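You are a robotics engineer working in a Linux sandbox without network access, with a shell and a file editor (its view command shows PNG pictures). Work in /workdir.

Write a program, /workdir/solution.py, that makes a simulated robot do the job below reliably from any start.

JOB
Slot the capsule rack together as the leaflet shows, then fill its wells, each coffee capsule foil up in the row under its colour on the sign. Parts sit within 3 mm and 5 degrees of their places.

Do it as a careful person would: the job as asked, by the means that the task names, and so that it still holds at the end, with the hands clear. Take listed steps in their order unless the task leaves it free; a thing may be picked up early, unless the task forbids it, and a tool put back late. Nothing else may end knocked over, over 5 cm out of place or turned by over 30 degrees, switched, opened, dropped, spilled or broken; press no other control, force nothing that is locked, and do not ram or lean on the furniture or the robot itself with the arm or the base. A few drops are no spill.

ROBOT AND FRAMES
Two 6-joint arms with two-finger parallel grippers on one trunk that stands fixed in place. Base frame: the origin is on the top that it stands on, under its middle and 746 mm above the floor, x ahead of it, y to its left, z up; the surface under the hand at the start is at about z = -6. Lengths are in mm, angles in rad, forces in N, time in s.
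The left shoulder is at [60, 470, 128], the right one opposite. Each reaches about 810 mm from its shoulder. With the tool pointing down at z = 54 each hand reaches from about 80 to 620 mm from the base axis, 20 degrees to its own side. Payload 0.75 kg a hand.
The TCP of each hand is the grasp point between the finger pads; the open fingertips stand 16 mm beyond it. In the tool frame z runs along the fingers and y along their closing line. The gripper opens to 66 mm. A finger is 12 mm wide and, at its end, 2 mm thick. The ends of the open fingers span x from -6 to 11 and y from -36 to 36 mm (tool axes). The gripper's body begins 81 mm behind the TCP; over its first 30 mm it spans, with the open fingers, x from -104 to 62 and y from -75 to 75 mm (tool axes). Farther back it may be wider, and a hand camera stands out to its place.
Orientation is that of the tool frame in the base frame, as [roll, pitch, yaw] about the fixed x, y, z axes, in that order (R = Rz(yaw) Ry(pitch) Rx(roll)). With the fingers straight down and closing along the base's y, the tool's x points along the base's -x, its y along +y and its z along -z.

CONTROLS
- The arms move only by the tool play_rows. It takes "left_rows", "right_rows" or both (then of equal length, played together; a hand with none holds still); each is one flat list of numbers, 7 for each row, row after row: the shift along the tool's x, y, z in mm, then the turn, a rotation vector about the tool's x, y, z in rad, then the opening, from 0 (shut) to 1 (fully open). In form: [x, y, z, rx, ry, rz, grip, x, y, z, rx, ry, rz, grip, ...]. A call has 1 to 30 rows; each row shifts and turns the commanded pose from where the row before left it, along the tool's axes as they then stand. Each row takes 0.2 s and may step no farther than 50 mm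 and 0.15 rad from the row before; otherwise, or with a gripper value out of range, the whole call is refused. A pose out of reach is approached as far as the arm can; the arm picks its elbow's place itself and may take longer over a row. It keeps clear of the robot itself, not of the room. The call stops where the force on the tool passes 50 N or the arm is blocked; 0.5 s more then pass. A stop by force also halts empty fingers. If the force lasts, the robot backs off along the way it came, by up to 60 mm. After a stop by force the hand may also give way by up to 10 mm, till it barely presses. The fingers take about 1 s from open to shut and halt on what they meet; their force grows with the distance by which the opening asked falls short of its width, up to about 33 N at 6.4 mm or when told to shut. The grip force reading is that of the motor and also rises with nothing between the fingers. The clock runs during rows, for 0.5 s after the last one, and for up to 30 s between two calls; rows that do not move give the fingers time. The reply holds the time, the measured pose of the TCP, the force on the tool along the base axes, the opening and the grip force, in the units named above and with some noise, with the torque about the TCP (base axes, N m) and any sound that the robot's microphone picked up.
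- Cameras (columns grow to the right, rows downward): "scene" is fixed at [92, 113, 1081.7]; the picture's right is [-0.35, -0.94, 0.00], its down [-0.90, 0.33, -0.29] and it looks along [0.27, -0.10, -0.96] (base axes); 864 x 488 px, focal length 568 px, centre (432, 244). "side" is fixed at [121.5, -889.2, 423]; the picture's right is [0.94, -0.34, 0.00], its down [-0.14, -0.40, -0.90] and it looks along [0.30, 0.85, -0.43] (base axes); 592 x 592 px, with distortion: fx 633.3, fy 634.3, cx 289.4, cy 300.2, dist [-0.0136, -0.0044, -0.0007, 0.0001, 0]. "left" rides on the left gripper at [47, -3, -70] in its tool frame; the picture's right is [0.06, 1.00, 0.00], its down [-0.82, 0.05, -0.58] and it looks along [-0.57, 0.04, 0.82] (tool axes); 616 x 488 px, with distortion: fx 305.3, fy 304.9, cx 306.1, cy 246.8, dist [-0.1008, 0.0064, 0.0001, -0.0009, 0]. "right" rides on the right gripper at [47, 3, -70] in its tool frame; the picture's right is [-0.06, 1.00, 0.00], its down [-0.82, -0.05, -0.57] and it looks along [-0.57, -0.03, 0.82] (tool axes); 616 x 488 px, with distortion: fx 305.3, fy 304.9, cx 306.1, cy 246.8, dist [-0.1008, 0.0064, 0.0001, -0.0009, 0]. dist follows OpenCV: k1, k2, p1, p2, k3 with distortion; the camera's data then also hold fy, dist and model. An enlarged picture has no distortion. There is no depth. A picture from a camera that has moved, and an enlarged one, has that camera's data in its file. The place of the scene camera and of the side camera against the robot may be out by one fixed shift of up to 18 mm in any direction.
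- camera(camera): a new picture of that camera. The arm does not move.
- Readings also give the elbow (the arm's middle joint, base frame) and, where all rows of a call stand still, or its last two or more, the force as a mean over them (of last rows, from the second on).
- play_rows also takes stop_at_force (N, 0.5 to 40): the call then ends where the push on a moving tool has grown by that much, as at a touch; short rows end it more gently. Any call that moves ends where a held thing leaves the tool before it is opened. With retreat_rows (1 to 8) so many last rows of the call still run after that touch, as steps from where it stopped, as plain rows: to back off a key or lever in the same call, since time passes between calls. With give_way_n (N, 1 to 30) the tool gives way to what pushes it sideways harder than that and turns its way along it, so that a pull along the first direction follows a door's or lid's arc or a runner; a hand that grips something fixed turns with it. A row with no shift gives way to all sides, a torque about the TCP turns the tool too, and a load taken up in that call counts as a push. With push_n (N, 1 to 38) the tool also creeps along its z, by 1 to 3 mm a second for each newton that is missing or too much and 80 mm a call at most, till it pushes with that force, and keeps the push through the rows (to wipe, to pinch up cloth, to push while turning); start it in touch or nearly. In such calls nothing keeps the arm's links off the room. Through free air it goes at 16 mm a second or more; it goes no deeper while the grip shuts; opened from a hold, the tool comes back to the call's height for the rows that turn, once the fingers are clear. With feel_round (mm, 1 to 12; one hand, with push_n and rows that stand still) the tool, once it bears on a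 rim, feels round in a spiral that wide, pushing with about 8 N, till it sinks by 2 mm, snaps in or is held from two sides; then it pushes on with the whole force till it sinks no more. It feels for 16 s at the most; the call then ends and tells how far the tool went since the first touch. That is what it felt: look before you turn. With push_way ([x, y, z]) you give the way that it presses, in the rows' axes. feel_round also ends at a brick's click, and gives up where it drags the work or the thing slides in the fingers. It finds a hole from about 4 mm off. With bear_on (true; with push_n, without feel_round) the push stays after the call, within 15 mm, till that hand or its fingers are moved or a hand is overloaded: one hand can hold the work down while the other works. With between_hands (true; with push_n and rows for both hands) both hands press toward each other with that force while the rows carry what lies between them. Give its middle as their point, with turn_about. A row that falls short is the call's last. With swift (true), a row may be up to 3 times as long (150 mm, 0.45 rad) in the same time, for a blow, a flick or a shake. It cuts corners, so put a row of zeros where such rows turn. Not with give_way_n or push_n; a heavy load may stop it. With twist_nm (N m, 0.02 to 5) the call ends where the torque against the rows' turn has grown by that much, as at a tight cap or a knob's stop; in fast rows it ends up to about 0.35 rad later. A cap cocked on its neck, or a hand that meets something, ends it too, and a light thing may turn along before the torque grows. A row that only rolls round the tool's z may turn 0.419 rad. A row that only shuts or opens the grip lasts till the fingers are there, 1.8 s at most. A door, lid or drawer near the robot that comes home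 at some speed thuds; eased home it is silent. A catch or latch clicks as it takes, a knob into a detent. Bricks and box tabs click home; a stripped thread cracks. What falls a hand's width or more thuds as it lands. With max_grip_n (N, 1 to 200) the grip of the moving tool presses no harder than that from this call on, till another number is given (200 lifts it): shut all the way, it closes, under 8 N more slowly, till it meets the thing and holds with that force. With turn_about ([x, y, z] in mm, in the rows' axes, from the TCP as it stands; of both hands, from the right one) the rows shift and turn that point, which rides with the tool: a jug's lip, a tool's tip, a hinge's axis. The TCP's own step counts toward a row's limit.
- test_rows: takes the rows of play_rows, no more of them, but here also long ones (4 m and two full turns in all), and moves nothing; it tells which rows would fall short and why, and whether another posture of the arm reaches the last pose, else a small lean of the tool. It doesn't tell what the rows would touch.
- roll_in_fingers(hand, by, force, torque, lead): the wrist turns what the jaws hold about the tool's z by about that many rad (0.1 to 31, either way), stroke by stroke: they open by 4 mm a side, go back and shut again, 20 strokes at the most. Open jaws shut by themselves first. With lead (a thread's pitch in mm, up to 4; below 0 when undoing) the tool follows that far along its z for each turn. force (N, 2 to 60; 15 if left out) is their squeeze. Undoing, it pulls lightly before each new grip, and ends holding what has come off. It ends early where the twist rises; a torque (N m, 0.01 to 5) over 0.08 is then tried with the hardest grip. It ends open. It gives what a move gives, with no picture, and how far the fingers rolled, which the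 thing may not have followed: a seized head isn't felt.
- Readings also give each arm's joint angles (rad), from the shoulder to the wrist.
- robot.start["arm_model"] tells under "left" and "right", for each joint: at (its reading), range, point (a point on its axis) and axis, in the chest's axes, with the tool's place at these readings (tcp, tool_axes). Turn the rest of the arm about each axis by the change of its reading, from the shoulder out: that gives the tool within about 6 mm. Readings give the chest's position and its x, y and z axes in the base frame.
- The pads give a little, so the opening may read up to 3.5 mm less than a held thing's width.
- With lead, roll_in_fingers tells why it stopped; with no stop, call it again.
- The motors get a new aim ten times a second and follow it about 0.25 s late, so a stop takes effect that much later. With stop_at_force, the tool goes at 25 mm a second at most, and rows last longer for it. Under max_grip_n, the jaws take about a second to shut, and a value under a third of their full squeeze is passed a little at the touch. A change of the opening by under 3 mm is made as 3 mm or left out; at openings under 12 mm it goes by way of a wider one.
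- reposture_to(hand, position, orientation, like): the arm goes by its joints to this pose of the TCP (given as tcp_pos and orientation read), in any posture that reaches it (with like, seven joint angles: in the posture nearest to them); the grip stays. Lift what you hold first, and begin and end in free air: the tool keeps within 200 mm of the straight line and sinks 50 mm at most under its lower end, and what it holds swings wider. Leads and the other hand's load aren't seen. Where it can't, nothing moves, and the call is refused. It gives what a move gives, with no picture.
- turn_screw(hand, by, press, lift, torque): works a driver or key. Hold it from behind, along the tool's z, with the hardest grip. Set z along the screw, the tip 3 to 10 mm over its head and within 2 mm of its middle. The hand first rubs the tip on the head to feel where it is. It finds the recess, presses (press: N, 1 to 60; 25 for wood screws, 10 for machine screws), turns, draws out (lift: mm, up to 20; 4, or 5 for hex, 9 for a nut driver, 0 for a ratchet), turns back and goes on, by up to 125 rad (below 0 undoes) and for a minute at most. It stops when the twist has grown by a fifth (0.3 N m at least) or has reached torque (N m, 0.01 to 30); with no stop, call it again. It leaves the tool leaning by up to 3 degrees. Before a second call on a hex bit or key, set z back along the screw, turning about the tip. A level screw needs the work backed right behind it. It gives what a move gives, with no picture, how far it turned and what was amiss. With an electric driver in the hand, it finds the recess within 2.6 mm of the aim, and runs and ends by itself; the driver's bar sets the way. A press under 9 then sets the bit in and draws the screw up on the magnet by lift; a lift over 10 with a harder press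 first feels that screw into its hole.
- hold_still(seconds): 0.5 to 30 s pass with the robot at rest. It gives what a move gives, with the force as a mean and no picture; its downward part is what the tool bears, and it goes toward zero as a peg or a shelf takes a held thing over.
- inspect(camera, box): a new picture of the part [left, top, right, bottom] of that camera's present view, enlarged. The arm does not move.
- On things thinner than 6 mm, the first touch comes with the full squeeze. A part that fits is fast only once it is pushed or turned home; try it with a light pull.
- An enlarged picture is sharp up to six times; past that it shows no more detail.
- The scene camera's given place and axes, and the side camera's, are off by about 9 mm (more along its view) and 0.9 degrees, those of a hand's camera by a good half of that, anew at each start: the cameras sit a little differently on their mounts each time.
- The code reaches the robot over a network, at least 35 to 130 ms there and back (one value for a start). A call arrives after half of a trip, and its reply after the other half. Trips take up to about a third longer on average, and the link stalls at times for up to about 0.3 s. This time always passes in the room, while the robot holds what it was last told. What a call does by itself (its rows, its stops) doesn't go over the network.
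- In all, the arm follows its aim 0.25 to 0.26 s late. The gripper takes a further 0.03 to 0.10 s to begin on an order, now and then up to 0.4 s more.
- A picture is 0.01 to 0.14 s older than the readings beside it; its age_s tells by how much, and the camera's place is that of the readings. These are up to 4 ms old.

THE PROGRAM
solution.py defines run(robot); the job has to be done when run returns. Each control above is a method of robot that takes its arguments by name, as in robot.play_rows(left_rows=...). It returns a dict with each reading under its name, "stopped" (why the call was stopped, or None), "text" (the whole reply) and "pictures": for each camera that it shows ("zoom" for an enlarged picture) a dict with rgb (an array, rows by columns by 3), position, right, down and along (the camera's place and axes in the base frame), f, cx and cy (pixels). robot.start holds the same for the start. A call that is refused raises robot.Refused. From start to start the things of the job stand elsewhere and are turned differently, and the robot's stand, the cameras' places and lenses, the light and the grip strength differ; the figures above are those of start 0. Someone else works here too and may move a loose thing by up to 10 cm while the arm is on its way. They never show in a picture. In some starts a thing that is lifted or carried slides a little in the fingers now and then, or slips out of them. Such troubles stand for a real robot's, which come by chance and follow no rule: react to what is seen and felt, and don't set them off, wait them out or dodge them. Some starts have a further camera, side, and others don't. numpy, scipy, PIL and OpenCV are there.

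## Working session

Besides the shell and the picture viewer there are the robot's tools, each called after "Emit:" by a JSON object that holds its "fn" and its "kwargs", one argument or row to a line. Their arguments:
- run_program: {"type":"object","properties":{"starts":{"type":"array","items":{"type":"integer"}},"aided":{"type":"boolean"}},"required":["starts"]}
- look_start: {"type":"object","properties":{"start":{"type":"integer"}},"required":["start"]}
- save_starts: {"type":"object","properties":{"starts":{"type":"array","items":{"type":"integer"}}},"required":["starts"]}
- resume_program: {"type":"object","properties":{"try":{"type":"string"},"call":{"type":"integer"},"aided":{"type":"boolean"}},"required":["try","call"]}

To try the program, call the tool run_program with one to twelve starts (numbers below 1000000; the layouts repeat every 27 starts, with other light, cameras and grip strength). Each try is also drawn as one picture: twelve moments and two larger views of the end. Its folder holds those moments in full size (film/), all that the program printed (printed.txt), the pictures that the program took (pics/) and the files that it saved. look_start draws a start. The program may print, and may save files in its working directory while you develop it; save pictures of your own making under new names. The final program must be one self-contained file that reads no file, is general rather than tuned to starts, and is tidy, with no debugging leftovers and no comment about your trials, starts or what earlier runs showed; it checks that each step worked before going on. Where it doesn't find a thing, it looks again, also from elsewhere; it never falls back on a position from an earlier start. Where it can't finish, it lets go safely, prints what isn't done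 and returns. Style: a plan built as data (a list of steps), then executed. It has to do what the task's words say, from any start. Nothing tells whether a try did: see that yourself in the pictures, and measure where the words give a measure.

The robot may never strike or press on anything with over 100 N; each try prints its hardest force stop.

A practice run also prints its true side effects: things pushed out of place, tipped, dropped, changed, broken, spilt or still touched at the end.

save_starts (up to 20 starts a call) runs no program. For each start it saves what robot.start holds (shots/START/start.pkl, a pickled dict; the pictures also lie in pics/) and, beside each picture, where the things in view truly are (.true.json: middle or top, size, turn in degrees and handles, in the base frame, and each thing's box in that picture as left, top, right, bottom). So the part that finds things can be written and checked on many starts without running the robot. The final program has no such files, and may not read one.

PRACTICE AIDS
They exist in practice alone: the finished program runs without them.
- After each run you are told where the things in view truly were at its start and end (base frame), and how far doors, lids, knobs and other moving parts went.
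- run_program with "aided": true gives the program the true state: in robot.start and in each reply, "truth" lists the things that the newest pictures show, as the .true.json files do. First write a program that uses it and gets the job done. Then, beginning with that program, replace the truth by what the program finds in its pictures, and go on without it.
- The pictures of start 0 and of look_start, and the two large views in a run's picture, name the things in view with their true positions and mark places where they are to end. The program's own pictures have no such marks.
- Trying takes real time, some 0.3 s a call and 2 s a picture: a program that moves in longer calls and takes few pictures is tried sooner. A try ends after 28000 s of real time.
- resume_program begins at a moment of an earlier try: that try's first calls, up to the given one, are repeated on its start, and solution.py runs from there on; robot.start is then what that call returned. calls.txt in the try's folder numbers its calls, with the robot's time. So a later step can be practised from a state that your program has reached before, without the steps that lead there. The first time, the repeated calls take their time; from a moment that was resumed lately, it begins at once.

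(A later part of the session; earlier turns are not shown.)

```bash
cd /workdir; cp -r p p_019; ./ins '019*' | awk '/==/ || /_1 / || /</ || /AGAIN/' | sed 's/<[0-9.]* TROUBLE dropped on purpose>//' | cut -c1-200; echo '{"drop":[[8,9,10,11],[13,14,15,16],[17,18,19,20],[21,22,23,24]],"high":60,"fails":3}' > opt.json
```

```text
== 019_start1
170.6 5_0 PICKl PUTl  
245.8 5_1 PICKr -0.5 r0.4 r-4.4 off -0. -0.2 0.4 -0 0
364.3 7_0 PICKl  
422.7 7_1 PICKl -4.7 -4.4 -4.5 off -0.1 -0.4 -0.3 3 -0
== 019_start2
151.4 4_0 PICKl  
212.4 4_1 PICKl PICKl <245.1 MOVED [side 1] 6.7 [side 1 0.38/286 0, side 1 0.51/172 1]> -0.5 r-2.6 off 0.3 -0.4 0.6 3 -2
322.1 6_0 PICKl  
385.3 6_1 PICKl -5.3 -5.0 off 0.3 -0.2 -0.2 3 -0
== 019_start3
169.6 5_0 PICKl  
241.6 5_1 PICKr -5.8 off 0.3 -0.1 -0.2 1 3
279.3 6_0 PICKl  
338.7 6_1 PICKl HANDOVERl -3.2 -3.1 off 0.1 -0.5 -0.2 2 -1
== 019_start5
112.7 4_0 PICKl  
168.3 4_1 PICKl -6.2 off 0.1 -0.4 0.4 -1 2
369.0 7_0 PICKl  
435.2 7_1 PICKl -6.8 -7.5 -7.4 <492.3 MOVED [foot] 13.8 [sign 0.45/118 1, side 1 0.73/92 30, side 2 0.59/117 34, sign 0.79/264 28]> off -0.9 -0.2 0.1 4 -2
```

Emit:
{"fn": "run_program", "kwargs": {
  "starts": [7,8,14,15,18,23]
}}

```text
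start 7: the program ran to its end; ended at 931 s after 628 calls; force stops 0; side effects: none; picture: runs/020_start7/film.png
truly, at the start (base frame, mm): slate foot middle [340.0, 50.0, 10.0], turned -94.0 degrees; stepped side middle [532.0, 348.0, 91.0], turned -94.0 degrees; stepped side middle [486.0, 351.0, 91.0], turned -94.0 degrees; cross rail middle [400.0, 357.0, 26.0], turned -94.0 degrees; flavour sign middle [442.0, 354.0, 42.0], turned -94.0 degrees; capsule shelf middle [327.0, 362.0, 11.0], turned -93.0 degrees; coffee capsule middle [358.0, -146.0, 15.0], turned -94.0 degrees; coffee capsule middle [347.0, -294.0, 15.0], turned 0.0 degrees; coffee capsule middle [353.0, -220.0, 15.0], turned -47.0 degrees; capsule shelf middle [243.0, 363.0, 11.0], turned -96.0 degrees; coffee capsule middle [420.0, -225.0, 15.0], turned 141.0 degrees; coffee capsule middle [494.0, -156.0, 15.0], turned -78.0 degrees; coffee capsule middle [426.0, -151.0, 15.0], turned 94.0 degrees; capsule shelf middle [278.0, -251.0, 11.0], turned -95.0 degrees; coffee capsule middle [375.0, -426.0, 11.0], turned 70.0 degrees; coffee capsule middle [306.0, -425.0, 11.0], turned -138.0 degrees
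truly, at the end (base frame, mm): slate foot middle [340.0, 50.0, 10.0], turned -94.0 degrees; stepped side middle [334.0, -45.0, 87.0], turned -4.0 degrees; stepped side middle [346.0, 145.0, 87.0], turned -4.0 degrees; cross rail middle [341.0, 50.0, 73.0], turned 86.0 degrees; flavour sign middle [444.0, 43.0, 166.0], turned -94.0 degrees; capsule shelf middle [408.0, 46.0, 121.0], turned 86.0 degrees; coffee capsule middle [404.0, -14.0, 132.0], turned 158.0 degrees; coffee capsule middle [347.0, -294.0, 15.0], turned 0.0 degrees; coffee capsule middle [353.0, -220.0, 15.0], turned -47.0 degrees; capsule shelf middle [356.0, 49.0, 97.0], turned 86.0 degrees; coffee capsule middle [444.0, -250.0, 22.0], turned -141.0 degrees; coffee capsule middle [408.0, 46.0, 132.0], turned -40.0 degrees; coffee capsule middle [412.0, 106.0, 132.0], turned 29.0 degrees; capsule shelf middle [304.0, 53.0, 73.0], turned 86.0 degrees; coffee capsule middle [375.0, -427.0, 11.0], turned 70.0 degrees; coffee capsule middle [306.0, -426.0, 11.0], turned -138.0 degrees
third shelf: dropped on purpose
capsule 1 of the second shelf: dropped on purpose
capsule 1 of the second shelf: no way was found to bring the purple capsule 3 to its place
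capsule 1 of the second shelf: no way was found to bring the purple capsule 3 to its place
capsule 1 of the second shelf: no way was found to bring the purple capsule 3 to its place

start 8: the program ran to its end; ended at 1075 s after 789 calls; force stops 0; side effects: none; picture: runs/020_start8/film.png
truly, at the start (base frame, mm): slate foot middle [348.0, 102.0, 11.0], turned -92.0 degrees; stepped side middle [532.0, 404.0, 92.0], turned -92.0 degrees; stepped side middle [486.0, 406.0, 92.0], turned -92.0 degrees; cross rail middle [400.0, 410.0, 27.0], turned -92.0 degrees; flavour sign middle [442.0, 408.0, 43.0], turned -92.0 degrees; capsule shelf middle [326.0, 413.0, 12.0], turned -91.0 degrees; coffee capsule middle [372.0, -94.0, 16.0], turned -92.0 degrees; coffee capsule middle [366.0, -242.0, 16.0], turned 2.0 degrees; coffee capsule middle [369.0, -168.0, 16.0], turned -45.0 degrees; capsule shelf middle [211.0, 404.0, 12.0], turned -89.0 degrees; coffee capsule middle [437.0, -171.0, 16.0], turned 143.0 degrees; coffee capsule middle [511.0, -26.0, 16.0], turned 106.0 degrees; coffee capsule middle [477.0, -96.0, 16.0], turned 54.0 degrees; capsule shelf middle [296.0, -201.0, 12.0], turned -93.0 degrees; coffee capsule middle [431.0, -319.0, 16.0], turned -123.0 degrees; coffee capsule middle [363.0, -316.0, 16.0], turned 49.0 degrees
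truly, at the end (base frame, mm): slate foot middle [348.0, 102.0, 11.0], turned -92.0 degrees; stepped side middle [345.0, 7.0, 88.0], turned -2.0 degrees; stepped side middle [353.0, 197.0, 88.0], turned -2.0 degrees; cross rail middle [350.0, 102.0, 74.0], turned -92.0 degrees; flavour sign middle [453.0, 97.0, 167.0], turned -92.0 degrees; capsule shelf middle [418.0, 100.0, 122.0], turned 88.0 degrees; coffee capsule middle [420.0, 159.0, 133.0], turned -54.0 degrees; coffee capsule middle [365.0, 102.0, 109.0], turned 75.0 degrees; coffee capsule middle [363.0, 42.0, 109.0], turned 12.0 degrees; capsule shelf middle [365.0, 102.0, 98.0], turned 88.0 degrees; coffee capsule middle [368.0, 162.0, 109.0], turned -161.0 degrees; coffee capsule middle [418.0, 99.0, 133.0], turned 76.0 degrees; coffee capsule middle [415.0, 39.0, 133.0], turned -4.0 degrees; capsule shelf middle [313.0, 103.0, 74.0], turned 88.0 degrees; coffee capsule middle [431.0, -319.0, 16.0], turned -123.0 degrees; coffee capsule middle [363.0, -316.0, 16.0], turned 49.0 degrees
top shelf: dropped on purpose
capsule 3 of the top shelf: dropped on purpose
capsule 1 of the third shelf: dropped on purpose
capsule 1 of the third shelf: no way was found to bring the purple capsule 1 to its place
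capsule 1 of the third shelf: no way was found to bring the purple capsule 1 to its place
capsule 1 of the third shelf: no way was found to bring the purple capsule 1 to its place

start 14: the program ran to its end; ended at 756 s after 521 calls; force stops 0; side effects: rack shelf1 is still touched; picture: runs/020_start14/film.png
truly, at the start (base frame, mm): slate foot middle [340.0, 24.0, 14.0], turned -78.0 degrees; stepped side middle [535.0, 329.0, 95.0], turned -90.0 degrees; stepped side middle [489.0, 329.0, 95.0], turned -90.0 degrees; cross rail middle [403.0, 330.0, 30.0], turned -90.0 degrees; flavour sign middle [445.0, 329.0, 46.0], turned -90.0 degrees; capsule shelf middle [329.0, 330.0, 15.0], turned -89.0 degrees; coffee capsule middle [393.0, -175.0, 19.0], turned -90.0 degrees; coffee capsule middle [392.0, -323.0, 19.0], turned 4.0 degrees; coffee capsule middle [392.0, -249.0, 19.0], turned -43.0 degrees; capsule shelf middle [229.0, 379.0, 15.0], turned 89.0 degrees; coffee capsule middle [460.0, -250.0, 19.0], turned 145.0 degrees; coffee capsule middle [531.0, -131.0, 19.0], turned 117.0 degrees; coffee capsule middle [461.0, -176.0, 19.0], turned 98.0 degrees; capsule shelf middle [320.0, -285.0, 15.0], turned -91.0 degrees; coffee capsule middle [459.0, -398.0, 19.0], turned -121.0 degrees; coffee capsule middle [391.0, -397.0, 19.0], turned 51.0 degrees
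truly, at the end (base frame, mm): slate foot middle [340.0, 24.0, 14.0], turned -78.0 degrees; stepped side middle [360.0, -69.0, 91.0], turned 12.0 degrees; stepped side middle [322.0, 117.0, 91.0], turned 12.0 degrees; cross rail middle [342.0, 24.0, 77.0], turned 102.0 degrees; flavour sign middle [442.0, 45.0, 170.0], turned -79.0 degrees; capsule shelf middle [407.0, 38.0, 125.0], turned 102.0 degrees; coffee capsule middle [393.0, -175.0, 19.0], turned -90.0 degrees; coffee capsule middle [392.0, -323.0, 19.0], turned 4.0 degrees; coffee capsule middle [392.0, -249.0, 19.0], turned -43.0 degrees; capsule shelf middle [196.0, 80.0, 266.0], turned 49.0 degrees; coffee capsule middle [460.0, -250.0, 19.0], turned 145.0 degrees; coffee capsule middle [531.0, -131.0, 19.0], turned 117.0 degrees; coffee capsule middle [461.0, -176.0, 19.0], turned 98.0 degrees; capsule shelf middle [357.0, 27.0, 101.0], turned 102.0 degrees; coffee capsule middle [460.0, -398.0, 19.0], turned -121.0 degrees; coffee capsule middle [392.0, -397.0, 19.0], turned 51.0 degrees
third shelf: dropped on purpose
bottom shelf: the right arm did not get where it was sent
bottom shelf: the right arm did not get where it was sent
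bottom shelf: the right arm did not get where it was sent
bottom shelf: the right arm did not get where it was sent

start 15: the program ran to its end; ended at 606 s after 409 calls; force stops 0; side effects: rack shelf1 is still touched; picture: runs/020_start15/film.png
truly, at the start (base frame, mm): slate foot middle [455.0, 55.0, 8.0], turned -95.0 degrees; stepped side middle [563.0, 374.0, 89.0], turned -90.0 degrees; stepped side middle [517.0, 374.0, 89.0], turned -90.0 degrees; cross rail middle [431.0, 373.0, 24.0], turned -90.0 degrees; flavour sign middle [473.0, 373.0, 40.0], turned -90.0 degrees; capsule shelf middle [357.0, 372.0, 9.0], turned -88.0 degrees; coffee capsule middle [427.0, -132.0, 13.0], turned -90.0 degrees; coffee capsule middle [428.0, -280.0, 13.0], turned 4.0 degrees; coffee capsule middle [427.0, -206.0, 13.0], turned -43.0 degrees; capsule shelf middle [188.0, 321.0, 7.0], turned -164.0 degrees; coffee capsule middle [271.0, -63.0, 13.0], turned -48.0 degrees; coffee capsule middle [563.0, -131.0, 13.0], turned -74.0 degrees; coffee capsule middle [495.0, -132.0, 13.0], turned 98.0 degrees; capsule shelf middle [356.0, -243.0, 9.0], turned -91.0 degrees; coffee capsule middle [496.0, -354.0, 13.0], turned -121.0 degrees; coffee capsule middle [428.0, -354.0, 13.0], turned 51.0 degrees
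truly, at the end (base frame, mm): slate foot middle [455.0, 55.0, 8.0], turned -95.0 degrees; stepped side middle [447.0, -40.0, 85.0], turned -5.0 degrees; stepped side middle [464.0, 149.0, 85.0], turned -5.0 degrees; cross rail middle [457.0, 55.0, 71.0], turned -95.0 degrees; flavour sign middle [559.0, 46.0, 164.0], turned -95.0 degrees; capsule shelf middle [524.0, 48.0, 119.0], turned 85.0 degrees; coffee capsule middle [427.0, -132.0, 13.0], turned -90.0 degrees; coffee capsule middle [428.0, -280.0, 13.0], turned 4.0 degrees; coffee capsule middle [427.0, -206.0, 13.0], turned -43.0 degrees; capsule shelf middle [270.0, 29.0, 215.0], turned -127.0 degrees; coffee capsule middle [271.0, -63.0, 13.0], turned -48.0 degrees; coffee capsule middle [563.0, -131.0, 13.0], turned -74.0 degrees; coffee capsule middle [495.0, -132.0, 13.0], turned 98.0 degrees; capsule shelf middle [356.0, -243.0, 9.0], turned -91.0 degrees; coffee capsule middle [496.0, -354.0, 13.0], turned -121.0 degrees; coffee capsule middle [428.0, -354.0, 13.0], turned 51.0 degrees
second shelf: dropped on purpose
second shelf: the right arm did not get where it was sent
second shelf: the fingers missed the shelf 4
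second shelf: the right arm did not get where it was sent

start 18: the program ran to its end; ended at 783 s after 530 calls; force stops 0; side effects: none; picture: runs/020_start18/film.png
truly, at the start (base frame, mm): slate foot middle [361.0, 83.0, 10.0], turned -97.0 degrees; stepped side middle [567.0, 371.0, 91.0], turned -97.0 degrees; stepped side middle [521.0, 376.0, 91.0], turned -97.0 degrees; cross rail middle [436.0, 386.0, 26.0], turned -97.0 degrees; flavour sign middle [478.0, 381.0, 42.0], turned -97.0 degrees; capsule shelf middle [363.0, 395.0, 11.0], turned -95.0 degrees; coffee capsule middle [369.0, -114.0, 15.0], turned -97.0 degrees; coffee capsule middle [352.0, -261.0, 15.0], turned -3.0 degrees; coffee capsule middle [361.0, -188.0, 15.0], turned -50.0 degrees; capsule shelf middle [260.0, 386.0, 11.0], turned -103.0 degrees; coffee capsule middle [428.0, -196.0, 15.0], turned 138.0 degrees; coffee capsule middle [516.0, -69.0, 15.0], turned -170.0 degrees; coffee capsule middle [429.0, -113.0, 15.0], turned 3.0 degrees; capsule shelf middle [285.0, -215.0, 11.0], turned -98.0 degrees; coffee capsule middle [378.0, -389.0, 13.0], turned 138.0 degrees; coffee capsule middle [260.0, -378.0, 12.0], turned 76.0 degrees
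truly, at the end (base frame, mm): slate foot middle [361.0, 83.0, 10.0], turned -97.0 degrees; stepped side middle [350.0, -11.0, 87.0], turned -7.0 degrees; stepped side middle [373.0, 178.0, 87.0], turned -7.0 degrees; cross rail middle [362.0, 83.0, 73.0], turned -97.0 degrees; flavour sign middle [465.0, 71.0, 166.0], turned -97.0 degrees; capsule shelf middle [429.0, 75.0, 121.0], turned 83.0 degrees; coffee capsule middle [436.0, 135.0, 132.0], turned -56.0 degrees; coffee capsule middle [352.0, -261.0, 15.0], turned -3.0 degrees; coffee capsule middle [361.0, -188.0, 15.0], turned -50.0 degrees; capsule shelf middle [377.0, 81.0, 97.0], turned 83.0 degrees; coffee capsule middle [428.0, -196.0, 15.0], turned 138.0 degrees; coffee capsule middle [512.0, -8.0, 15.0], turned -171.0 degrees; coffee capsule middle [429.0, -113.0, 15.0], turned 3.0 degrees; capsule shelf middle [326.0, 88.0, 73.0], turned 84.0 degrees; coffee capsule middle [378.0, -389.0, 12.0], turned 137.0 degrees; coffee capsule middle [260.0, -378.0, 11.0], turned 76.0 degrees
bottom shelf: dropped on purpose
capsule 2 of the top shelf: the orange capsule 3 isn't where it was
capsule 2 of the top shelf: no way was found to bring the orange capsule 3 to its place
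capsule 2 of the top shelf: no way was found to bring the orange capsule 3 to its place
capsule 2 of the top shelf: no way was found to bring the orange capsule 3 to its place

start 23: the program ran to its end; ended at 552 s after 434 calls; force stops 0; side effects: rack shelf1 is still touched; picture: runs/020_start23/film.png
truly, at the start (base frame, mm): slate foot middle [383.0, 49.0, 12.0], turned -93.0 degrees; stepped side middle [569.0, 350.0, 93.0], turned -93.0 degrees; stepped side middle [523.0, 352.0, 93.0], turned -93.0 degrees; cross rail middle [437.0, 356.0, 28.0], turned -93.0 degrees; flavour sign middle [479.0, 354.0, 44.0], turned -93.0 degrees; capsule shelf middle [363.0, 360.0, 13.0], turned -91.0 degrees; coffee capsule middle [405.0, -148.0, 17.0], turned -93.0 degrees; coffee capsule middle [398.0, -295.0, 17.0], turned 1.0 degrees; coffee capsule middle [546.0, -83.0, 17.0], turned -56.0 degrees; capsule shelf middle [192.0, 305.0, 11.0], turned 176.0 degrees; coffee capsule middle [469.0, -225.0, 17.0], turned 142.0 degrees; coffee capsule middle [541.0, -154.0, 17.0], turned -77.0 degrees; coffee capsule middle [473.0, -151.0, 17.0], turned 95.0 degrees; capsule shelf middle [328.0, -254.0, 13.0], turned -94.0 degrees; coffee capsule middle [462.0, -373.0, 17.0], turned -124.0 degrees; coffee capsule middle [381.0, -405.0, 17.0], turned -5.0 degrees
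truly, at the end (base frame, mm): slate foot middle [383.0, 48.0, 12.0], turned -93.0 degrees; stepped side middle [379.0, -47.0, 89.0], turned -3.0 degrees; stepped side middle [388.0, 143.0, 89.0], turned -3.0 degrees; cross rail middle [385.0, 49.0, 75.0], turned -93.0 degrees; flavour sign middle [488.0, 44.0, 168.0], turned -93.0 degrees; capsule shelf middle [451.0, 44.0, 123.0], turned 87.0 degrees; coffee capsule middle [405.0, -148.0, 17.0], turned -93.0 degrees; coffee capsule middle [398.0, -295.0, 17.0], turned 1.0 degrees; coffee capsule middle [546.0, -84.0, 17.0], turned -56.0 degrees; capsule shelf middle [330.0, 61.0, 207.0], turned -173.0 degrees; coffee capsule middle [469.0, -225.0, 17.0], turned 142.0 degrees; coffee capsule middle [541.0, -154.0, 17.0], turned -77.0 degrees; coffee capsule middle [473.0, -151.0, 17.0], turned 95.0 degrees; capsule shelf middle [328.0, -254.0, 13.0], turned -94.0 degrees; coffee capsule middle [462.0, -373.0, 17.0], turned -124.0 degrees; coffee capsule middle [381.0, -405.0, 17.0], turned -5.0 degrees
second shelf: dropped on purpose
second shelf: the fingers missed the shelf 1
second shelf: the right arm did not get where it was sent
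second shelf: the right arm did not get where it was sent
```

```bash
cd /workdir && ls && wc -l p/*.py && cat opt.json && ls runs 2>/dev/null | tail -12
```

```text
build.py
e1.py
e2.py
e3.py
ed.py
ins
lg
mock.py
mont.py
opt.json
p
p_011
p_015
p_017
p_019
pics
rec
runs
sh
shots
slides.py
sol.py
solution.py
src
start0
t1.py
t10.py
t11.py
t12.py
t13.py
t14.py
t15.py
t16.py
t17.py
t18.py
t19.py
t2.py
t20.py
t21.py
t22.py
t23.py
t24.py
t25.py
t26.py
t27.py
t28.py
t29.py
t3.py
t30.py
t31.py
t32.py
t4.py
t40.py
t41.py
t42.py
t43.py
t5.py
t6.py
t7.py
t8.py
tr.py
v
   135 p/a_geometry.py
   187 p/b_shapes.py
   139 p/c_belief.py
   293 p/d_vision.py
   217 p/e_arm.py
   338 p/f_world.py
   375 p/g_planner.py
   461 p/h_skills.py
    57 p/i_plan.py
    79 p/z_dbg.py
  2281 total
{"drop":[[8,9,10,11],[13,14,15,16],[17,18,19,20],[21,22,23,24]],"high":60,"fails":3}
018_start5
018_start9
019_start1
019_start2
019_start3
019_start5
020_start14
020_start15
020_start18
020_start23
020_start7
020_start8
```

```bash
cd /workdir && cat ins rec lg sh; cat ed.py; cat build.py
```

```text
#!/usr/bin/env python
# compact summary of insertions
import sys,re,glob
for r in sys.argv[1:]:
  for f in sorted(glob.glob(f'/workdir/runs/{r}/log.txt')):
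    print('==',f.split('/')[3],end='');last=''
    for l in open(f):
        w=l.split()
        if len(w)<2: continue
        if w[1]=='=====':
            print(last+'\n'+w[0],w[2],end=' ');last=''
        elif w[1] in('PICK','PUT','HANDOVER'):print(w[1]+w[2][0],end=' ')
        elif w[1]=='rub':print(('r' if w[2]!='1' else '')+w[-1],end=' ')
        elif w[1]=='AGAIN':print('AGAIN@'+w[0],end=' ')
        elif w[1] in('MOVED','TROUBLE','AMISS','STOP'):print('<'+' '.join(w).replace("'",'').replace('capsule','c')[:110]+'>',end=' ')
        elif w[1]=='off':last='off '+' '.join('%.0f'%float(x) if i>2 else x for i,x in enumerate(re.findall(r'-?\d+\.\d*',l.split('off')[1])[:5]))
    print(last)
#!/bin/bash
# rec runglob nlines : recovery-related log lines after the first CHAOS/TROUBLE
for f in /workdir/runs/$1/log.txt; do echo "== $(basename $(dirname $f))"; awk -v t=${3:-0} '/CHAOS|TROUBLE/{on=1} on && $1>=t' $f | grep "CHAOS\|TROUBLE\|found\| no \|PICK\|PUT\|HANDOVER\|INSERT\|AMISS\|=====" | grep -v "on purpose" | sed 's/PICK \([a-z]*\).*/PICK \1/; s/===== \([0-9_r]*\).*calls/= \1/; s/  */ /g; s/\[ /[/g; s/ \]/]/g; s/capsule/c/g' | cut -c1-90 | head -$2; done
#!/bin/bash
# lg run t0 t1 [all]
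awk -v a=$2 -v b=$3 '$1>=a && $1<=b' /workdir/runs/$1/log.txt | { if [ -z "$4" ]; then grep -v "     #.*[0-9]$" ; else cat; fi; } | sed 's/ +- .*//; s/  */ /g; s/\[ /[/; s/ \]/]/; s/capsule/c/g' | cut -c1-150
#!/usr/bin/env python
import sys;sys.path.insert(0,'/workdir/src')
from dbg import *
a=sys.argv;ns=[int(x) if ':' not in x else (x.split(':')[0],int(x.split(':')[1])) for x in a[2:]]
sheet(a[1],ns,*((2,620) if len(ns)<=4 else (3,432)))
def sub(f,a,b):
    import glob
    f=glob.glob('/workdir/p/'+f+'_*.py')[0]
    s=open(f).read();assert s.count(a)==1,(f,a,s.count(a));open(f,'w').write(s.replace(a,b))
def cut(f,a,b,new):
    """replace from the start of a up to (not including) b"""
    import glob
    f=glob.glob('/workdir/p/'+f+'_*.py')[0]
    s=open(f).read();assert s.count(a)==1,(f,a,s.count(a));i=s.index(a);j=s.index(b,i+1) if b else len(s);open(f,'w').write(s[:i]+new+s[j:])
import glob,sys,re
final='final' in sys.argv
out=[]
for f in sorted(glob.glob('/workdir/p/*.py')):
    if final and f.endswith('_dbg.py'): continue
    out.append(''.join(l for l in open(f) if not(final and '#DBG' in l)).strip('\n')+'\n')
txt='\n\n'.join(out)
open('/workdir/sol.py','w').write(txt)
if 'lib' not in sys.argv: open('/workdir/solution.py','w').write(txt)
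compile(txt,'sol','exec');print(txt.count('\n'),'lines')
```

```bash
cd /workdir && cat p/a_geometry.py p/b_shapes.py p/c_belief.py
```

```text
"""Slots the capsule rack together and fills its wells.

Edge models of the parts are fitted to the pictures. One Kalman filter holds the poses of all
parts together with the errors of the cameras and of the joint readings, so that a part in the
hand can be steered against its seat. Lengths are in mm, angles in rad, poses are 4 x 4 matrices.
"""
import collections
import contextlib
import functools
import itertools

import cv2
import numpy as np
from scipy.linalg import block_diag
from scipy.spatial import cKDTree
from scipy.spatial.transform import Rotation

# ---------------------------------------------------------------------------------- geometry

X, Y, Z = 0, 1, 2
I4 = np.eye(4)
norm = np.linalg.norm


def turn(axis, angle):
    """Rotation about a coordinate axis; an array of angles gives an array of poses."""
    T = np.tile(I4, np.shape(angle) + (1, 1))
    i, j = (axis + 1) % 3, (axis + 2) % 3
    T[..., i, i] = T[..., j, j] = np.cos(angle)
    T[..., j, i] = np.sin(angle)
    T[..., i, j] = -T[..., j, i]
    return T


def shift(x=0.0, y=0.0, z=0.0):
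    p = np.stack(np.broadcast_arrays(x, y, z), -1)
    T = np.tile(I4, p.shape[:-1] + (1, 1))
    T[..., :3, 3] = p
    return T


def inv(T):
    return np.linalg.inv(T)


def apply(T, points):
    moved = np.asarray(points, float) @ np.swapaxes(T[..., :3, :3], -1, -2)
    return moved + (T[..., None, :3, 3] if np.ndim(points) > 1 else T[..., :3, 3])


def exp6(v):
    """Pose from a shift and a rotation vector."""
    v = np.asarray(v, float)
    T = shift(v[..., 0], v[..., 1], v[..., 2])
    T[..., :3, :3] = Rotation.from_rotvec(v[..., 3:]).as_matrix()
    return T


def log6(T):
    return np.concatenate([T[..., :3, 3], Rotation.from_matrix(T[..., :3, :3]).as_rotvec()], -1)


def adjoint(T):
    """Maps a small motion given in the frame T to the frame that T is given in."""
    R, (x, y, z) = T[:3, :3], T[:3, 3]
    A = np.zeros((6, 6))
    A[:3, :3] = A[3:, 3:] = R
    A[:3, 3:] = np.array([[0, -z, y], [z, 0, -x], [-y, x, 0]]) @ R
    return A


def spread(shifts, turns):
    """Covariance of a pose from its standard deviations."""
    return np.diag(np.r_[np.ones(3) * shifts, np.ones(3) * turns] ** 2)


def unit(v):
    return v / (norm(v, axis=-1, keepdims=True) + 1e-12)


def length_of(T):
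    """How far a pose is from the origin."""
    return norm(T[..., :3, 3], axis=-1)


# -------------------------------------------------------------------------------- kinematics

SHOULDER = {"left": shift(60, 470, 128), "right": shift(60, -470, 128)}
HAND_CAMERA = {"left": exp6([48.24, -2.71, -70.75, -0.49, -0.4615, 1.4595]),
               "right": exp6([46.98, 3.28, -69.61, -0.4691, -0.4983, 1.5748])}
LINK, ELBOW_SET, HAND = 300.0, 60.0, 199.8
# The joint ranges that are used: short of the stops, of a straight elbow and of a straight wrist.
Q_LOW = np.array([-2.2, -1.7, 0.38, -2.2, 0.22, -2.98])
Q_HIGH = np.array([2.2, 1.19, 3.0, 2.2, 2.1, 2.98])
DOWN = turn(Y, np.pi)


def link_frames(hand, q):
    """The frames after each of the six joints, and last that of the tool."""
    steps = (I4, I4, shift(ELBOW_SET, 0, LINK), shift(z=LINK), I4, I4)
    T, frames = SHOULDER[hand], []
    for j, axis in enumerate((Z, Y, Y, Z, Y, Z)):
        T = T @ steps[j] @ turn(axis, q[..., j])
        frames.append(T)
    return frames + [T @ shift(z=HAND)]


def forward(hand, q):
    return link_frames(hand, q)[-1]


def jacobian(hand, q):
    """Motion of the tool, in its own frame, for each joint."""
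    *frames, tool = link_frames(hand, q)
    local = inv(tool) @ np.array(frames)
    axes = local[range(6), :3, (Z, Y, Y, Z, Y, Z)]
    return np.vstack([np.cross(local[:, :3, 3], axes).T, axes.T])


def inverse(hand, T):
    """Joint angles for tool poses; a pose out of reach gives a straight elbow."""
    w = T[..., :3, 3] - HAND * T[..., :3, 2] - SHOULDER[hand][:3, 3]
    upper, lean = np.hypot(ELBOW_SET, LINK), np.arctan2(ELBOW_SET, LINK)
    bend = np.arccos(np.clip(((w * w).sum(-1) - upper ** 2 - LINK ** 2) / (2 * upper * LINK), -1, 1))
    base = np.arctan2(w[..., 1], w[..., 0])
    shoulder = (np.arctan2(np.hypot(w[..., 0], w[..., 1]), w[..., 2]) - lean
                - np.arctan2(LINK * np.sin(bend), upper + LINK * np.cos(bend)))
    M = turn(Y, -shoulder - bend - lean) @ turn(Z, -base) @ T
    return np.stack([base, shoulder, bend + lean, np.arctan2(M[..., 1, 2], M[..., 0, 2]),
                     np.arccos(np.clip(M[..., 2, 2], -1, 1)), np.arctan2(M[..., 2, 1], -M[..., 2, 0])], -1)


def leeway(q):
    """How far the joints are inside their ranges; below zero the posture is not used."""
    return np.minimum(q - Q_LOW, Q_HIGH - q).min(-1)
# ------------------------------------------------------------------------------------ shapes

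class Shape:
    """A solid made of boxes (low corner, high corner), and the edges that show in pictures."""

    def __init__(self, boxes, edges=()):
        self.boxes = np.sort(np.array(boxes, float), axis=1)
        self.edges = np.array(edges, float).reshape(-1, 2, 3)
        self.bounds = np.array([self.boxes[:, 0].min(0), self.boxes[:, 1].max(0)])
        self.corners = np.array(list(itertools.product(*self.bounds.T)))

    def edges_from(self, eye):
        return self.edges

    def vagueness(self, eye):
        """By how much a fit may be off although its edges match well."""
        return np.zeros((6, 6))

    @functools.cache
    def points(self, step):
        grids = [[np.linspace(a, b, 2 + int((b - a) / step)) for a, b in box.T] for box in self.boxes]
        return np.array([p for grid in grids for p in itertools.product(*grid)])

    def excess(self, points):
        return np.maximum(self.boxes[:, 0] - points[:, None], points[:, None] - self.boxes[:, 1])

    def distance(self, points):
        """Signed distance of points from the solid."""
        out = self.excess(points)
        return (norm(np.maximum(out, 0), axis=2) + np.minimum(out.max(2), 0)).min(1)

    def crossing(self, eye, rays, grow):
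        return slab_crossing(self.boxes, eye, rays, grow)

    def hides(self, eye, points, grow):
        """Which points the solid, grown by so much, hides from the eye."""
        rays = points - eye + 1e-9
        enter, leave = slab_crossing(self.bounds[None], eye, rays, grow)
        hidden = (enter < leave)[:, 0]
        if hidden.any():
            enter, leave = self.crossing(eye, rays[hidden], grow)
            hidden[hidden] = (enter < leave).any(1)
        return hidden


class CapsuleShape(Shape):
    """A cone with a rim; its boxes stand for the cylinders inside them."""
    BASE, NECK, RIM = 16.3, 19.0, 21.4
    ATTITUDES = np.array([turn(Z, 2 * np.pi * k / n) @ turn(X, tilt) for tilt, n in
                          ((0, 1), (0.4, 8), (0.85, 12), (1.35, 16), (1.8, 16), (2.7, 8), (np.pi, 1)) for k in range(n)])

    def __init__(self):
        tiers = (self.RIM - 0.2, 11, 12), (self.BASE + 1.1, 0, 11), (self.BASE - 0.3, -12, 0)
        super().__init__([[(-r, -r, a), (r, r, b)] for r, a, b in tiers], circle(0, 12, self.RIM, 32))
        self.corners = np.array(circle(0, 12, self.RIM, 12) + circle(0, -12, self.BASE, 12))[:, 0]

    def points(self, step):
        return self.corners

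    def excess(self, points):
        radial = np.hypot(points[:, :1], points[:, 1:2]) - self.boxes[:, 1, 0]
        return np.stack([radial, super().excess(points)[..., Z]], -1)

    def crossing(self, eye, rays, grow):
        enter, leave = super().crossing(eye, rays, grow)
        a = (rays[:, :2] ** 2).sum(1, keepdims=True)
        middle = -rays[:, :2] @ eye[:2, None] / a
        half = np.sqrt(np.maximum(middle ** 2 - (eye[:2] @ eye[:2] - (self.boxes[:, 1, 0] + grow) ** 2) / a, 0))
        return np.maximum(enter, middle - half), np.minimum(leave, middle + half)

    def vagueness(self, eye):
        """The edge of the foil can be taken for that of the rim, a millimetre farther out."""
        return spread(0.3, 0.05) + np.outer(*[np.r_[0.025 * eye, 0, 0, 0]] * 2)

    def edges_from(self, eye):
        """The rim, and the outline of the cone as the eye sees it."""
        radius = self.BASE + (self.NECK - self.BASE) * (eye[Z] + 12) / 23
        graze = np.clip(radius / (np.hypot(eye[X], eye[Y]) + 1e-9), -1, 1)
        towards, half = np.arctan2(eye[Y], eye[X]), np.arccos(graze)
        edges = list(self.edges)
        if abs(graze) < 0.95:
            edges += list(apply(turn(Z, towards + np.array([-half, half])), [[self.BASE, 0, -11.8], [self.NECK, 0, 11]]))
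        if abs(graze) < 0.95 or eye[Z] < -12:
            angles = np.linspace(-np.pi, np.pi, 25) if eye[Z] < -12 else np.linspace(-half, half, 13)
            edges += itertools.pairwise(apply(turn(Z, towards + angles), [self.BASE, 0, -11.8]))
        return np.array(edges)


def slab_crossing(boxes, eye, rays, grow):
    """Where rays enter and leave boxes, as shares of their lengths."""
    enter, leave = 0.0, 1.0
    for k in (X, Y, Z):
        a = (boxes[:, 0, k] - grow - eye[k]) / rays[:, k, None]
        b = (boxes[:, 1, k] + grow - eye[k]) / rays[:, k, None]
        enter, leave = np.maximum(enter, np.minimum(a, b)), np.minimum(leave, np.maximum(a, b))
    return enter, leave


def loop(points):
    return list(zip(points, np.roll(points, -1, axis=0)))


def rectangle(x0, x1, y0, y1, z):
    return loop(np.array([[x0, y0, z], [x1, y0, z], [x1, y1, z], [x0, y1, z]], float))


def circle(x, z, radius, n):
    corner = radius * (1 + np.pi ** 2 / (3 * n * n))
    return loop(apply(turn(Z, np.arange(n) * 2 * np.pi / n), [corner, 0, z]) + [x, 0, 0])


def board(cuts, heights, straight, half, boxes=(), edges=()):
    """An upright board: one long edge is straight, the other has these heights between the cuts."""
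    spans = list(zip(cuts, cuts[1:], heights))
    outline = [(cuts[0], straight)] + [(x, z) for a, b, z in spans for x in (a, b)] + [(cuts[-1], straight)]
    near, far = (np.array([[x, y, z] for x, z in outline], float) for y in (-half, half))
    return Shape([[(a, -half, straight), (b, half, z)] for a, b, z in spans] + list(boxes),
                 loop(near) + loop(far) + list(zip(near, far)) + list(edges))


def foot_shape():
    rim, end, a, b = 124.5, 114.4, SPAN - 6.5, SPAN + 6.5
    boxes = [[(-rim, -rim, -7), (rim, rim, -3)], [(-a, -rim, -7), (a, rim, 6.5)]]
    edges = rectangle(-rim, rim, -rim, rim, 6.5)
    for s in (-1, 1):
        boxes += [[(s * b, -rim, -7), (s * rim, rim, 6.5)], [(-rim, s * end, -7), (rim, s * rim, 6.5)]]
        edges += rectangle(s * a, s * b, -end, end, 7) + rectangle(s * a, s * b, -end, end, -2.8)
    return Shape(boxes, edges + rectangle(-rim, rim, -rim, rim, -6.7))


# Each part has its origin in its middle. The rack's front, with the lettering, is the foot's -y.
SPAN = 95.0
PINS, TREADS = (-88, -36, 16, 68), (-47, -23, 1, 25)
RAIL_SLOT, SIGN_SLOT = 1.0, 104.0
WELLS, WELL_DEPTH = (-60, 0, 60), 9.0
NOTCHED = (-112.8, -SPAN - 6.6, -SPAN + 6.6, SPAN - 6.6, SPAN + 6.6, 112.8)
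PATCHES = np.array([[(x - 24.2, -3, -5), (x + 24.2, -3, -5), (x + 24.2, -3, 9.5), (x - 24.2, -3, 9.5)]
                    for x in WELLS])

FOOT = foot_shape()
SIDE = board((-113.8, -62, -10, RAIL_SLOT - 3.6, RAIL_SLOT + 3.6, 42, 94, SIGN_SLOT - 3.6, SIGN_SLOT + 3.6, 113.8),
             (-47, -23, 1, -15, 1, 25, 80, 56, 80), -79.7, 5.8,
             boxes=[[(x - 3, -3, z), (x + 3, 3, z + 12)] for x, z in zip(PINS, TREADS)])
RAIL = board(NOTCHED, (-14.8, 0, -14.8, 0, -14.8), 14.8, 2.8)
SIGN = board(NOTCHED, (-30.8, -23, -30.8, -23, -30.8), 30.8, 2.8, edges=[e for p in PATCHES for e in loop(p)])
SHELF = board((-112.7, 112.7), (7.7,), -7.7, 24.7,
              edges=[e for x in WELLS for e in circle(x, 8, 18.75, 24)]
              + [e for x in (-SPAN, SPAN) for z in (-8, 8) for e in circle(x, z, 3.7, 10)])
CAPSULE = CapsuleShape()
# The quarter turns about its length that lay a part on another face.
OTHER_FACES = {SIDE: [1, -1], RAIL: [1], SIGN: [1, -1], SHELF: [1, 2]}
HOLDER = Shape([[(-60, -85, 0), (60, 88, 19.7)]], rectangle(-60, 60, -85, 88, 19.7))
MAT_THICKNESS = 8.0
MAT = Shape([[(-185, -460, -MAT_THICKNESS), (185, 460, 0)]], rectangle(-184.6, 184.6, -459.4, 459.4, 0))
# The table under the mat, and the room to keep out of behind it, where the leaflet leans back.
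TABLE = Shape([[(-900, -1200, -100), (900, 1200, -MAT_THICKNESS)]])
BACKDROP = Shape([[(200 + 0.3 * z, -900, z), (900, 100, z + 40)] for z in range(0, 320, 40)])
# The upright parts as they stand in their holder.
RACKED = {"rail": (RAIL, shift(0, -66, 23)), "sign": (SIGN, shift(0, -24, 39)),
          "side 1": (SIDE, shift(0, 20, 88)), "side 2": (SIDE, shift(0, 66, 88))}
KIT = Shape([apply(T, box) for shape, T in RACKED.values() for box in shape.boxes] + list(HOLDER.boxes),
            np.vstack([apply(T, shape.edges) for shape, T in RACKED.values()]))

# A finger by sections: z, its two ends and its outer ridge in x, and its two faces counted from the opening.
FINGER = np.array([[17, -3, 8, 8, 0, 2], [0, -9, 14, 10, 1, 10], [-20, -17, 21, 12, 3, 20],
                   [-45, -26, 30, 19, 5, 27], [-72, -22, 26, 26, 5, 27]], float)
HAND_BODY = Shape([[(-20, -75, -96), (22, 75, -70)], [(46, -10, -94), (64, 10, -74)],
                   [(-40, -30, -135), (40, 30, -85)], [(-116, -24, -137), (-40, 24, -93)]])
UPPER_ARM = Shape([[(-35, -40, 0), (35, 40, LINK)], [(0, -45, LINK - 45), (100, 45, LINK + 40)]])
FOREARM = Shape([[(-26, -26, 0), (26, 26, LINK - 90)], [(-36, -42, LINK - 90), (36, 42, LINK + 30)]])
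WRIST = Shape([[(-34, -34, 0), (34, 34, 70)]])
STAND = Shape([[(-5, s * 405, -10), (125, s * 535, 175)] for s in (-1, 1)]
              + [[(-150, s * 370, -10), (160, s * 570, 22)] for s in (-1, 1)]
              + [[(-52, -52, -10), (52, 52, 60)], [(-25, -25, 0), (25, 25, 1000)]])


@functools.cache
def fingers(width):
    """The fingers at an opening: as a solid, and as points on their faces."""
    levels = (17, 13, 9, 5, 0, -5, -10, -15, -21, -28, -36, -45, -58, -72)
    boxes, points = [], []
    for s in (-1, 1):
        for lower, z in zip(levels[:1] + levels, levels):
            x0, x1, ridge, inner, outer = (np.interp(-z, -FINGER[:, 0], column) for column in FINGER[:, 1:].T)
            boxes.append([(x0, s * (width / 2 + inner - 1), z), (ridge, s * (width / 2 + outer), lower)])
            points += [(x, s * (width / 2 + y), z) for x in np.linspace(x0, x1, 4) for y in (inner, outer)]
    return Shape(boxes), np.array(points)
# ------------------------------------------------------------------------------------ belief

class Node:
    """A frame whose pose T on its parent (None: the robot's base) is estimated."""

    def __init__(self, name, parent, T, shape=None):
        self.name, self.parent, self.T, self.shape = name, parent, T, shape
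        self.block, self.sharpest = None, 0
        self.colour, self.seat, self.guides = None, None, []

    def pose(self):
        return self.T if self.parent is None else self.parent.pose() @ self.T

    def lineage(self):
        """The node and all that bear it."""
        return [self] + (self.parent.lineage() if self.parent else [])

    def sensitivity(self):
        return np.eye(6)

    def correct(self, step):
        self.T = self.T @ exp6(step)

    def way_back(self):
        """A function that gives the step back to the present estimate."""
        return lambda T=self.T: log6(inv(self.T) @ T)


class Joints(Node):
    """The tool's pose as the joints give it; what is estimated is the offset of each reading."""

    def __init__(self, hand, base):
        super().__init__(hand, base, I4)
        self.reading, self.offset = np.zeros(6), np.zeros(6)

    def read(self, reading):
        self.reading = reading
        self.T = forward(self.name, reading + self.offset)

    def sensitivity(self):
        return jacobian(self.name, self.reading + self.offset)

    def correct(self, step):
        self.offset = self.offset + step
        self.read(self.reading)

    def way_back(self):
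        return lambda offset=self.offset: offset - self.offset


class Belief:
    """An extended Kalman filter over a tree of frames."""
    NOISE = spread(0.1, 0.001)

    def __init__(self):
        self.nodes, self.P = [], np.zeros((0, 0))
        self.pending = None

    def add(self, node, covariance):
        """Enters a node, or forgets all that was known of it."""
        if node.block is None:
            node.block = slice(len(self.P), len(self.P) + 6)
            self.nodes.append(node)
            self.P = block_diag(self.P, covariance)
        self.P[node.block] = self.P[:, node.block] = 0
        self.loosen(node, covariance)
        return node

    def loosen(self, node, covariance):
        self.P[node.block, node.block] += covariance

    def fade(self, node, kept, covariance):
        """Lets a small error drift toward a new one of this covariance."""
        node.T = exp6(kept * log6(node.T))
        if self.pending is not None:
            self.pending[node.block] *= kept
        self.P[node.block] *= kept
        self.P[:, node.block] *= kept
        self.loosen(node, (1 - kept ** 2) * covariance)

    def chain(self, node):
        T, J = I4, np.zeros((6, len(self.P)))
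        while node is not None:
            J[:, node.block] = adjoint(inv(T)) @ node.sensitivity()
            T, node = node.T @ T, node.parent
        return T, J

    def relative(self, frame, node):
        """The pose of a node in another's frame, and its derivative by the state."""
        (A, Ja), (B, Jb) = self.chain(frame), self.chain(node)
        T = inv(A) @ B
        return T, Jb - adjoint(inv(T)) @ Ja

    def expect(self, frame, node):
        T, J = self.relative(frame, node)
        return T, J @ self.P @ J.T + self.NOISE

    def attach(self, node, parent):
        """From now on the node moves with this parent."""
        node.T, J = self.relative(parent, node)
        node.parent = parent
        self.P[node.block] = J @ self.P
        self.P[:, node.block] = self.P @ J.T

    def update(self, frame, node, T, information, pull=np.zeros(6)):
        """Takes in a measurement, given by the curvature and the slope of its likelihood at T."""
        expected, J = self.relative(frame, node)
        cross = self.P @ J.T
        gain = cross @ np.linalg.inv(np.eye(6) + information @ (J @ cross + self.NOISE))
        self.P -= gain @ information @ cross.T
        self.P = (self.P + self.P.T) / 2
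        if self.pending is None:
            self.correct(gain @ (information @ log6(inv(expected) @ T) + pull))
        else:
            self.pending += gain @ (information @ (log6(inv(expected) @ T) - J @ self.pending) + pull)

    def correct(self, step):
        self.pending = None
        for node in self.nodes:
            node.correct(step[node.block])

    def keep(self):
        """A function that brings back the present belief."""
        P, states = self.P.copy(), [dict(vars(node)) for node in self.nodes]

        def bring_back():
            self.P = P.copy()
            for node, state in zip(self.nodes, states):
                vars(node).update(state)
        return bring_back

    def bookmark(self):
        """A function that goes back to the present belief. The corrections then pend, so that
        the filter stays linearised about the better estimate that it has come to meanwhile."""
        P, ways = self.P.copy(), [node.way_back() for node in self.nodes]

        def rewind():
            self.P, self.pending = P, np.concatenate([way() for way in ways])
        return rewind
```

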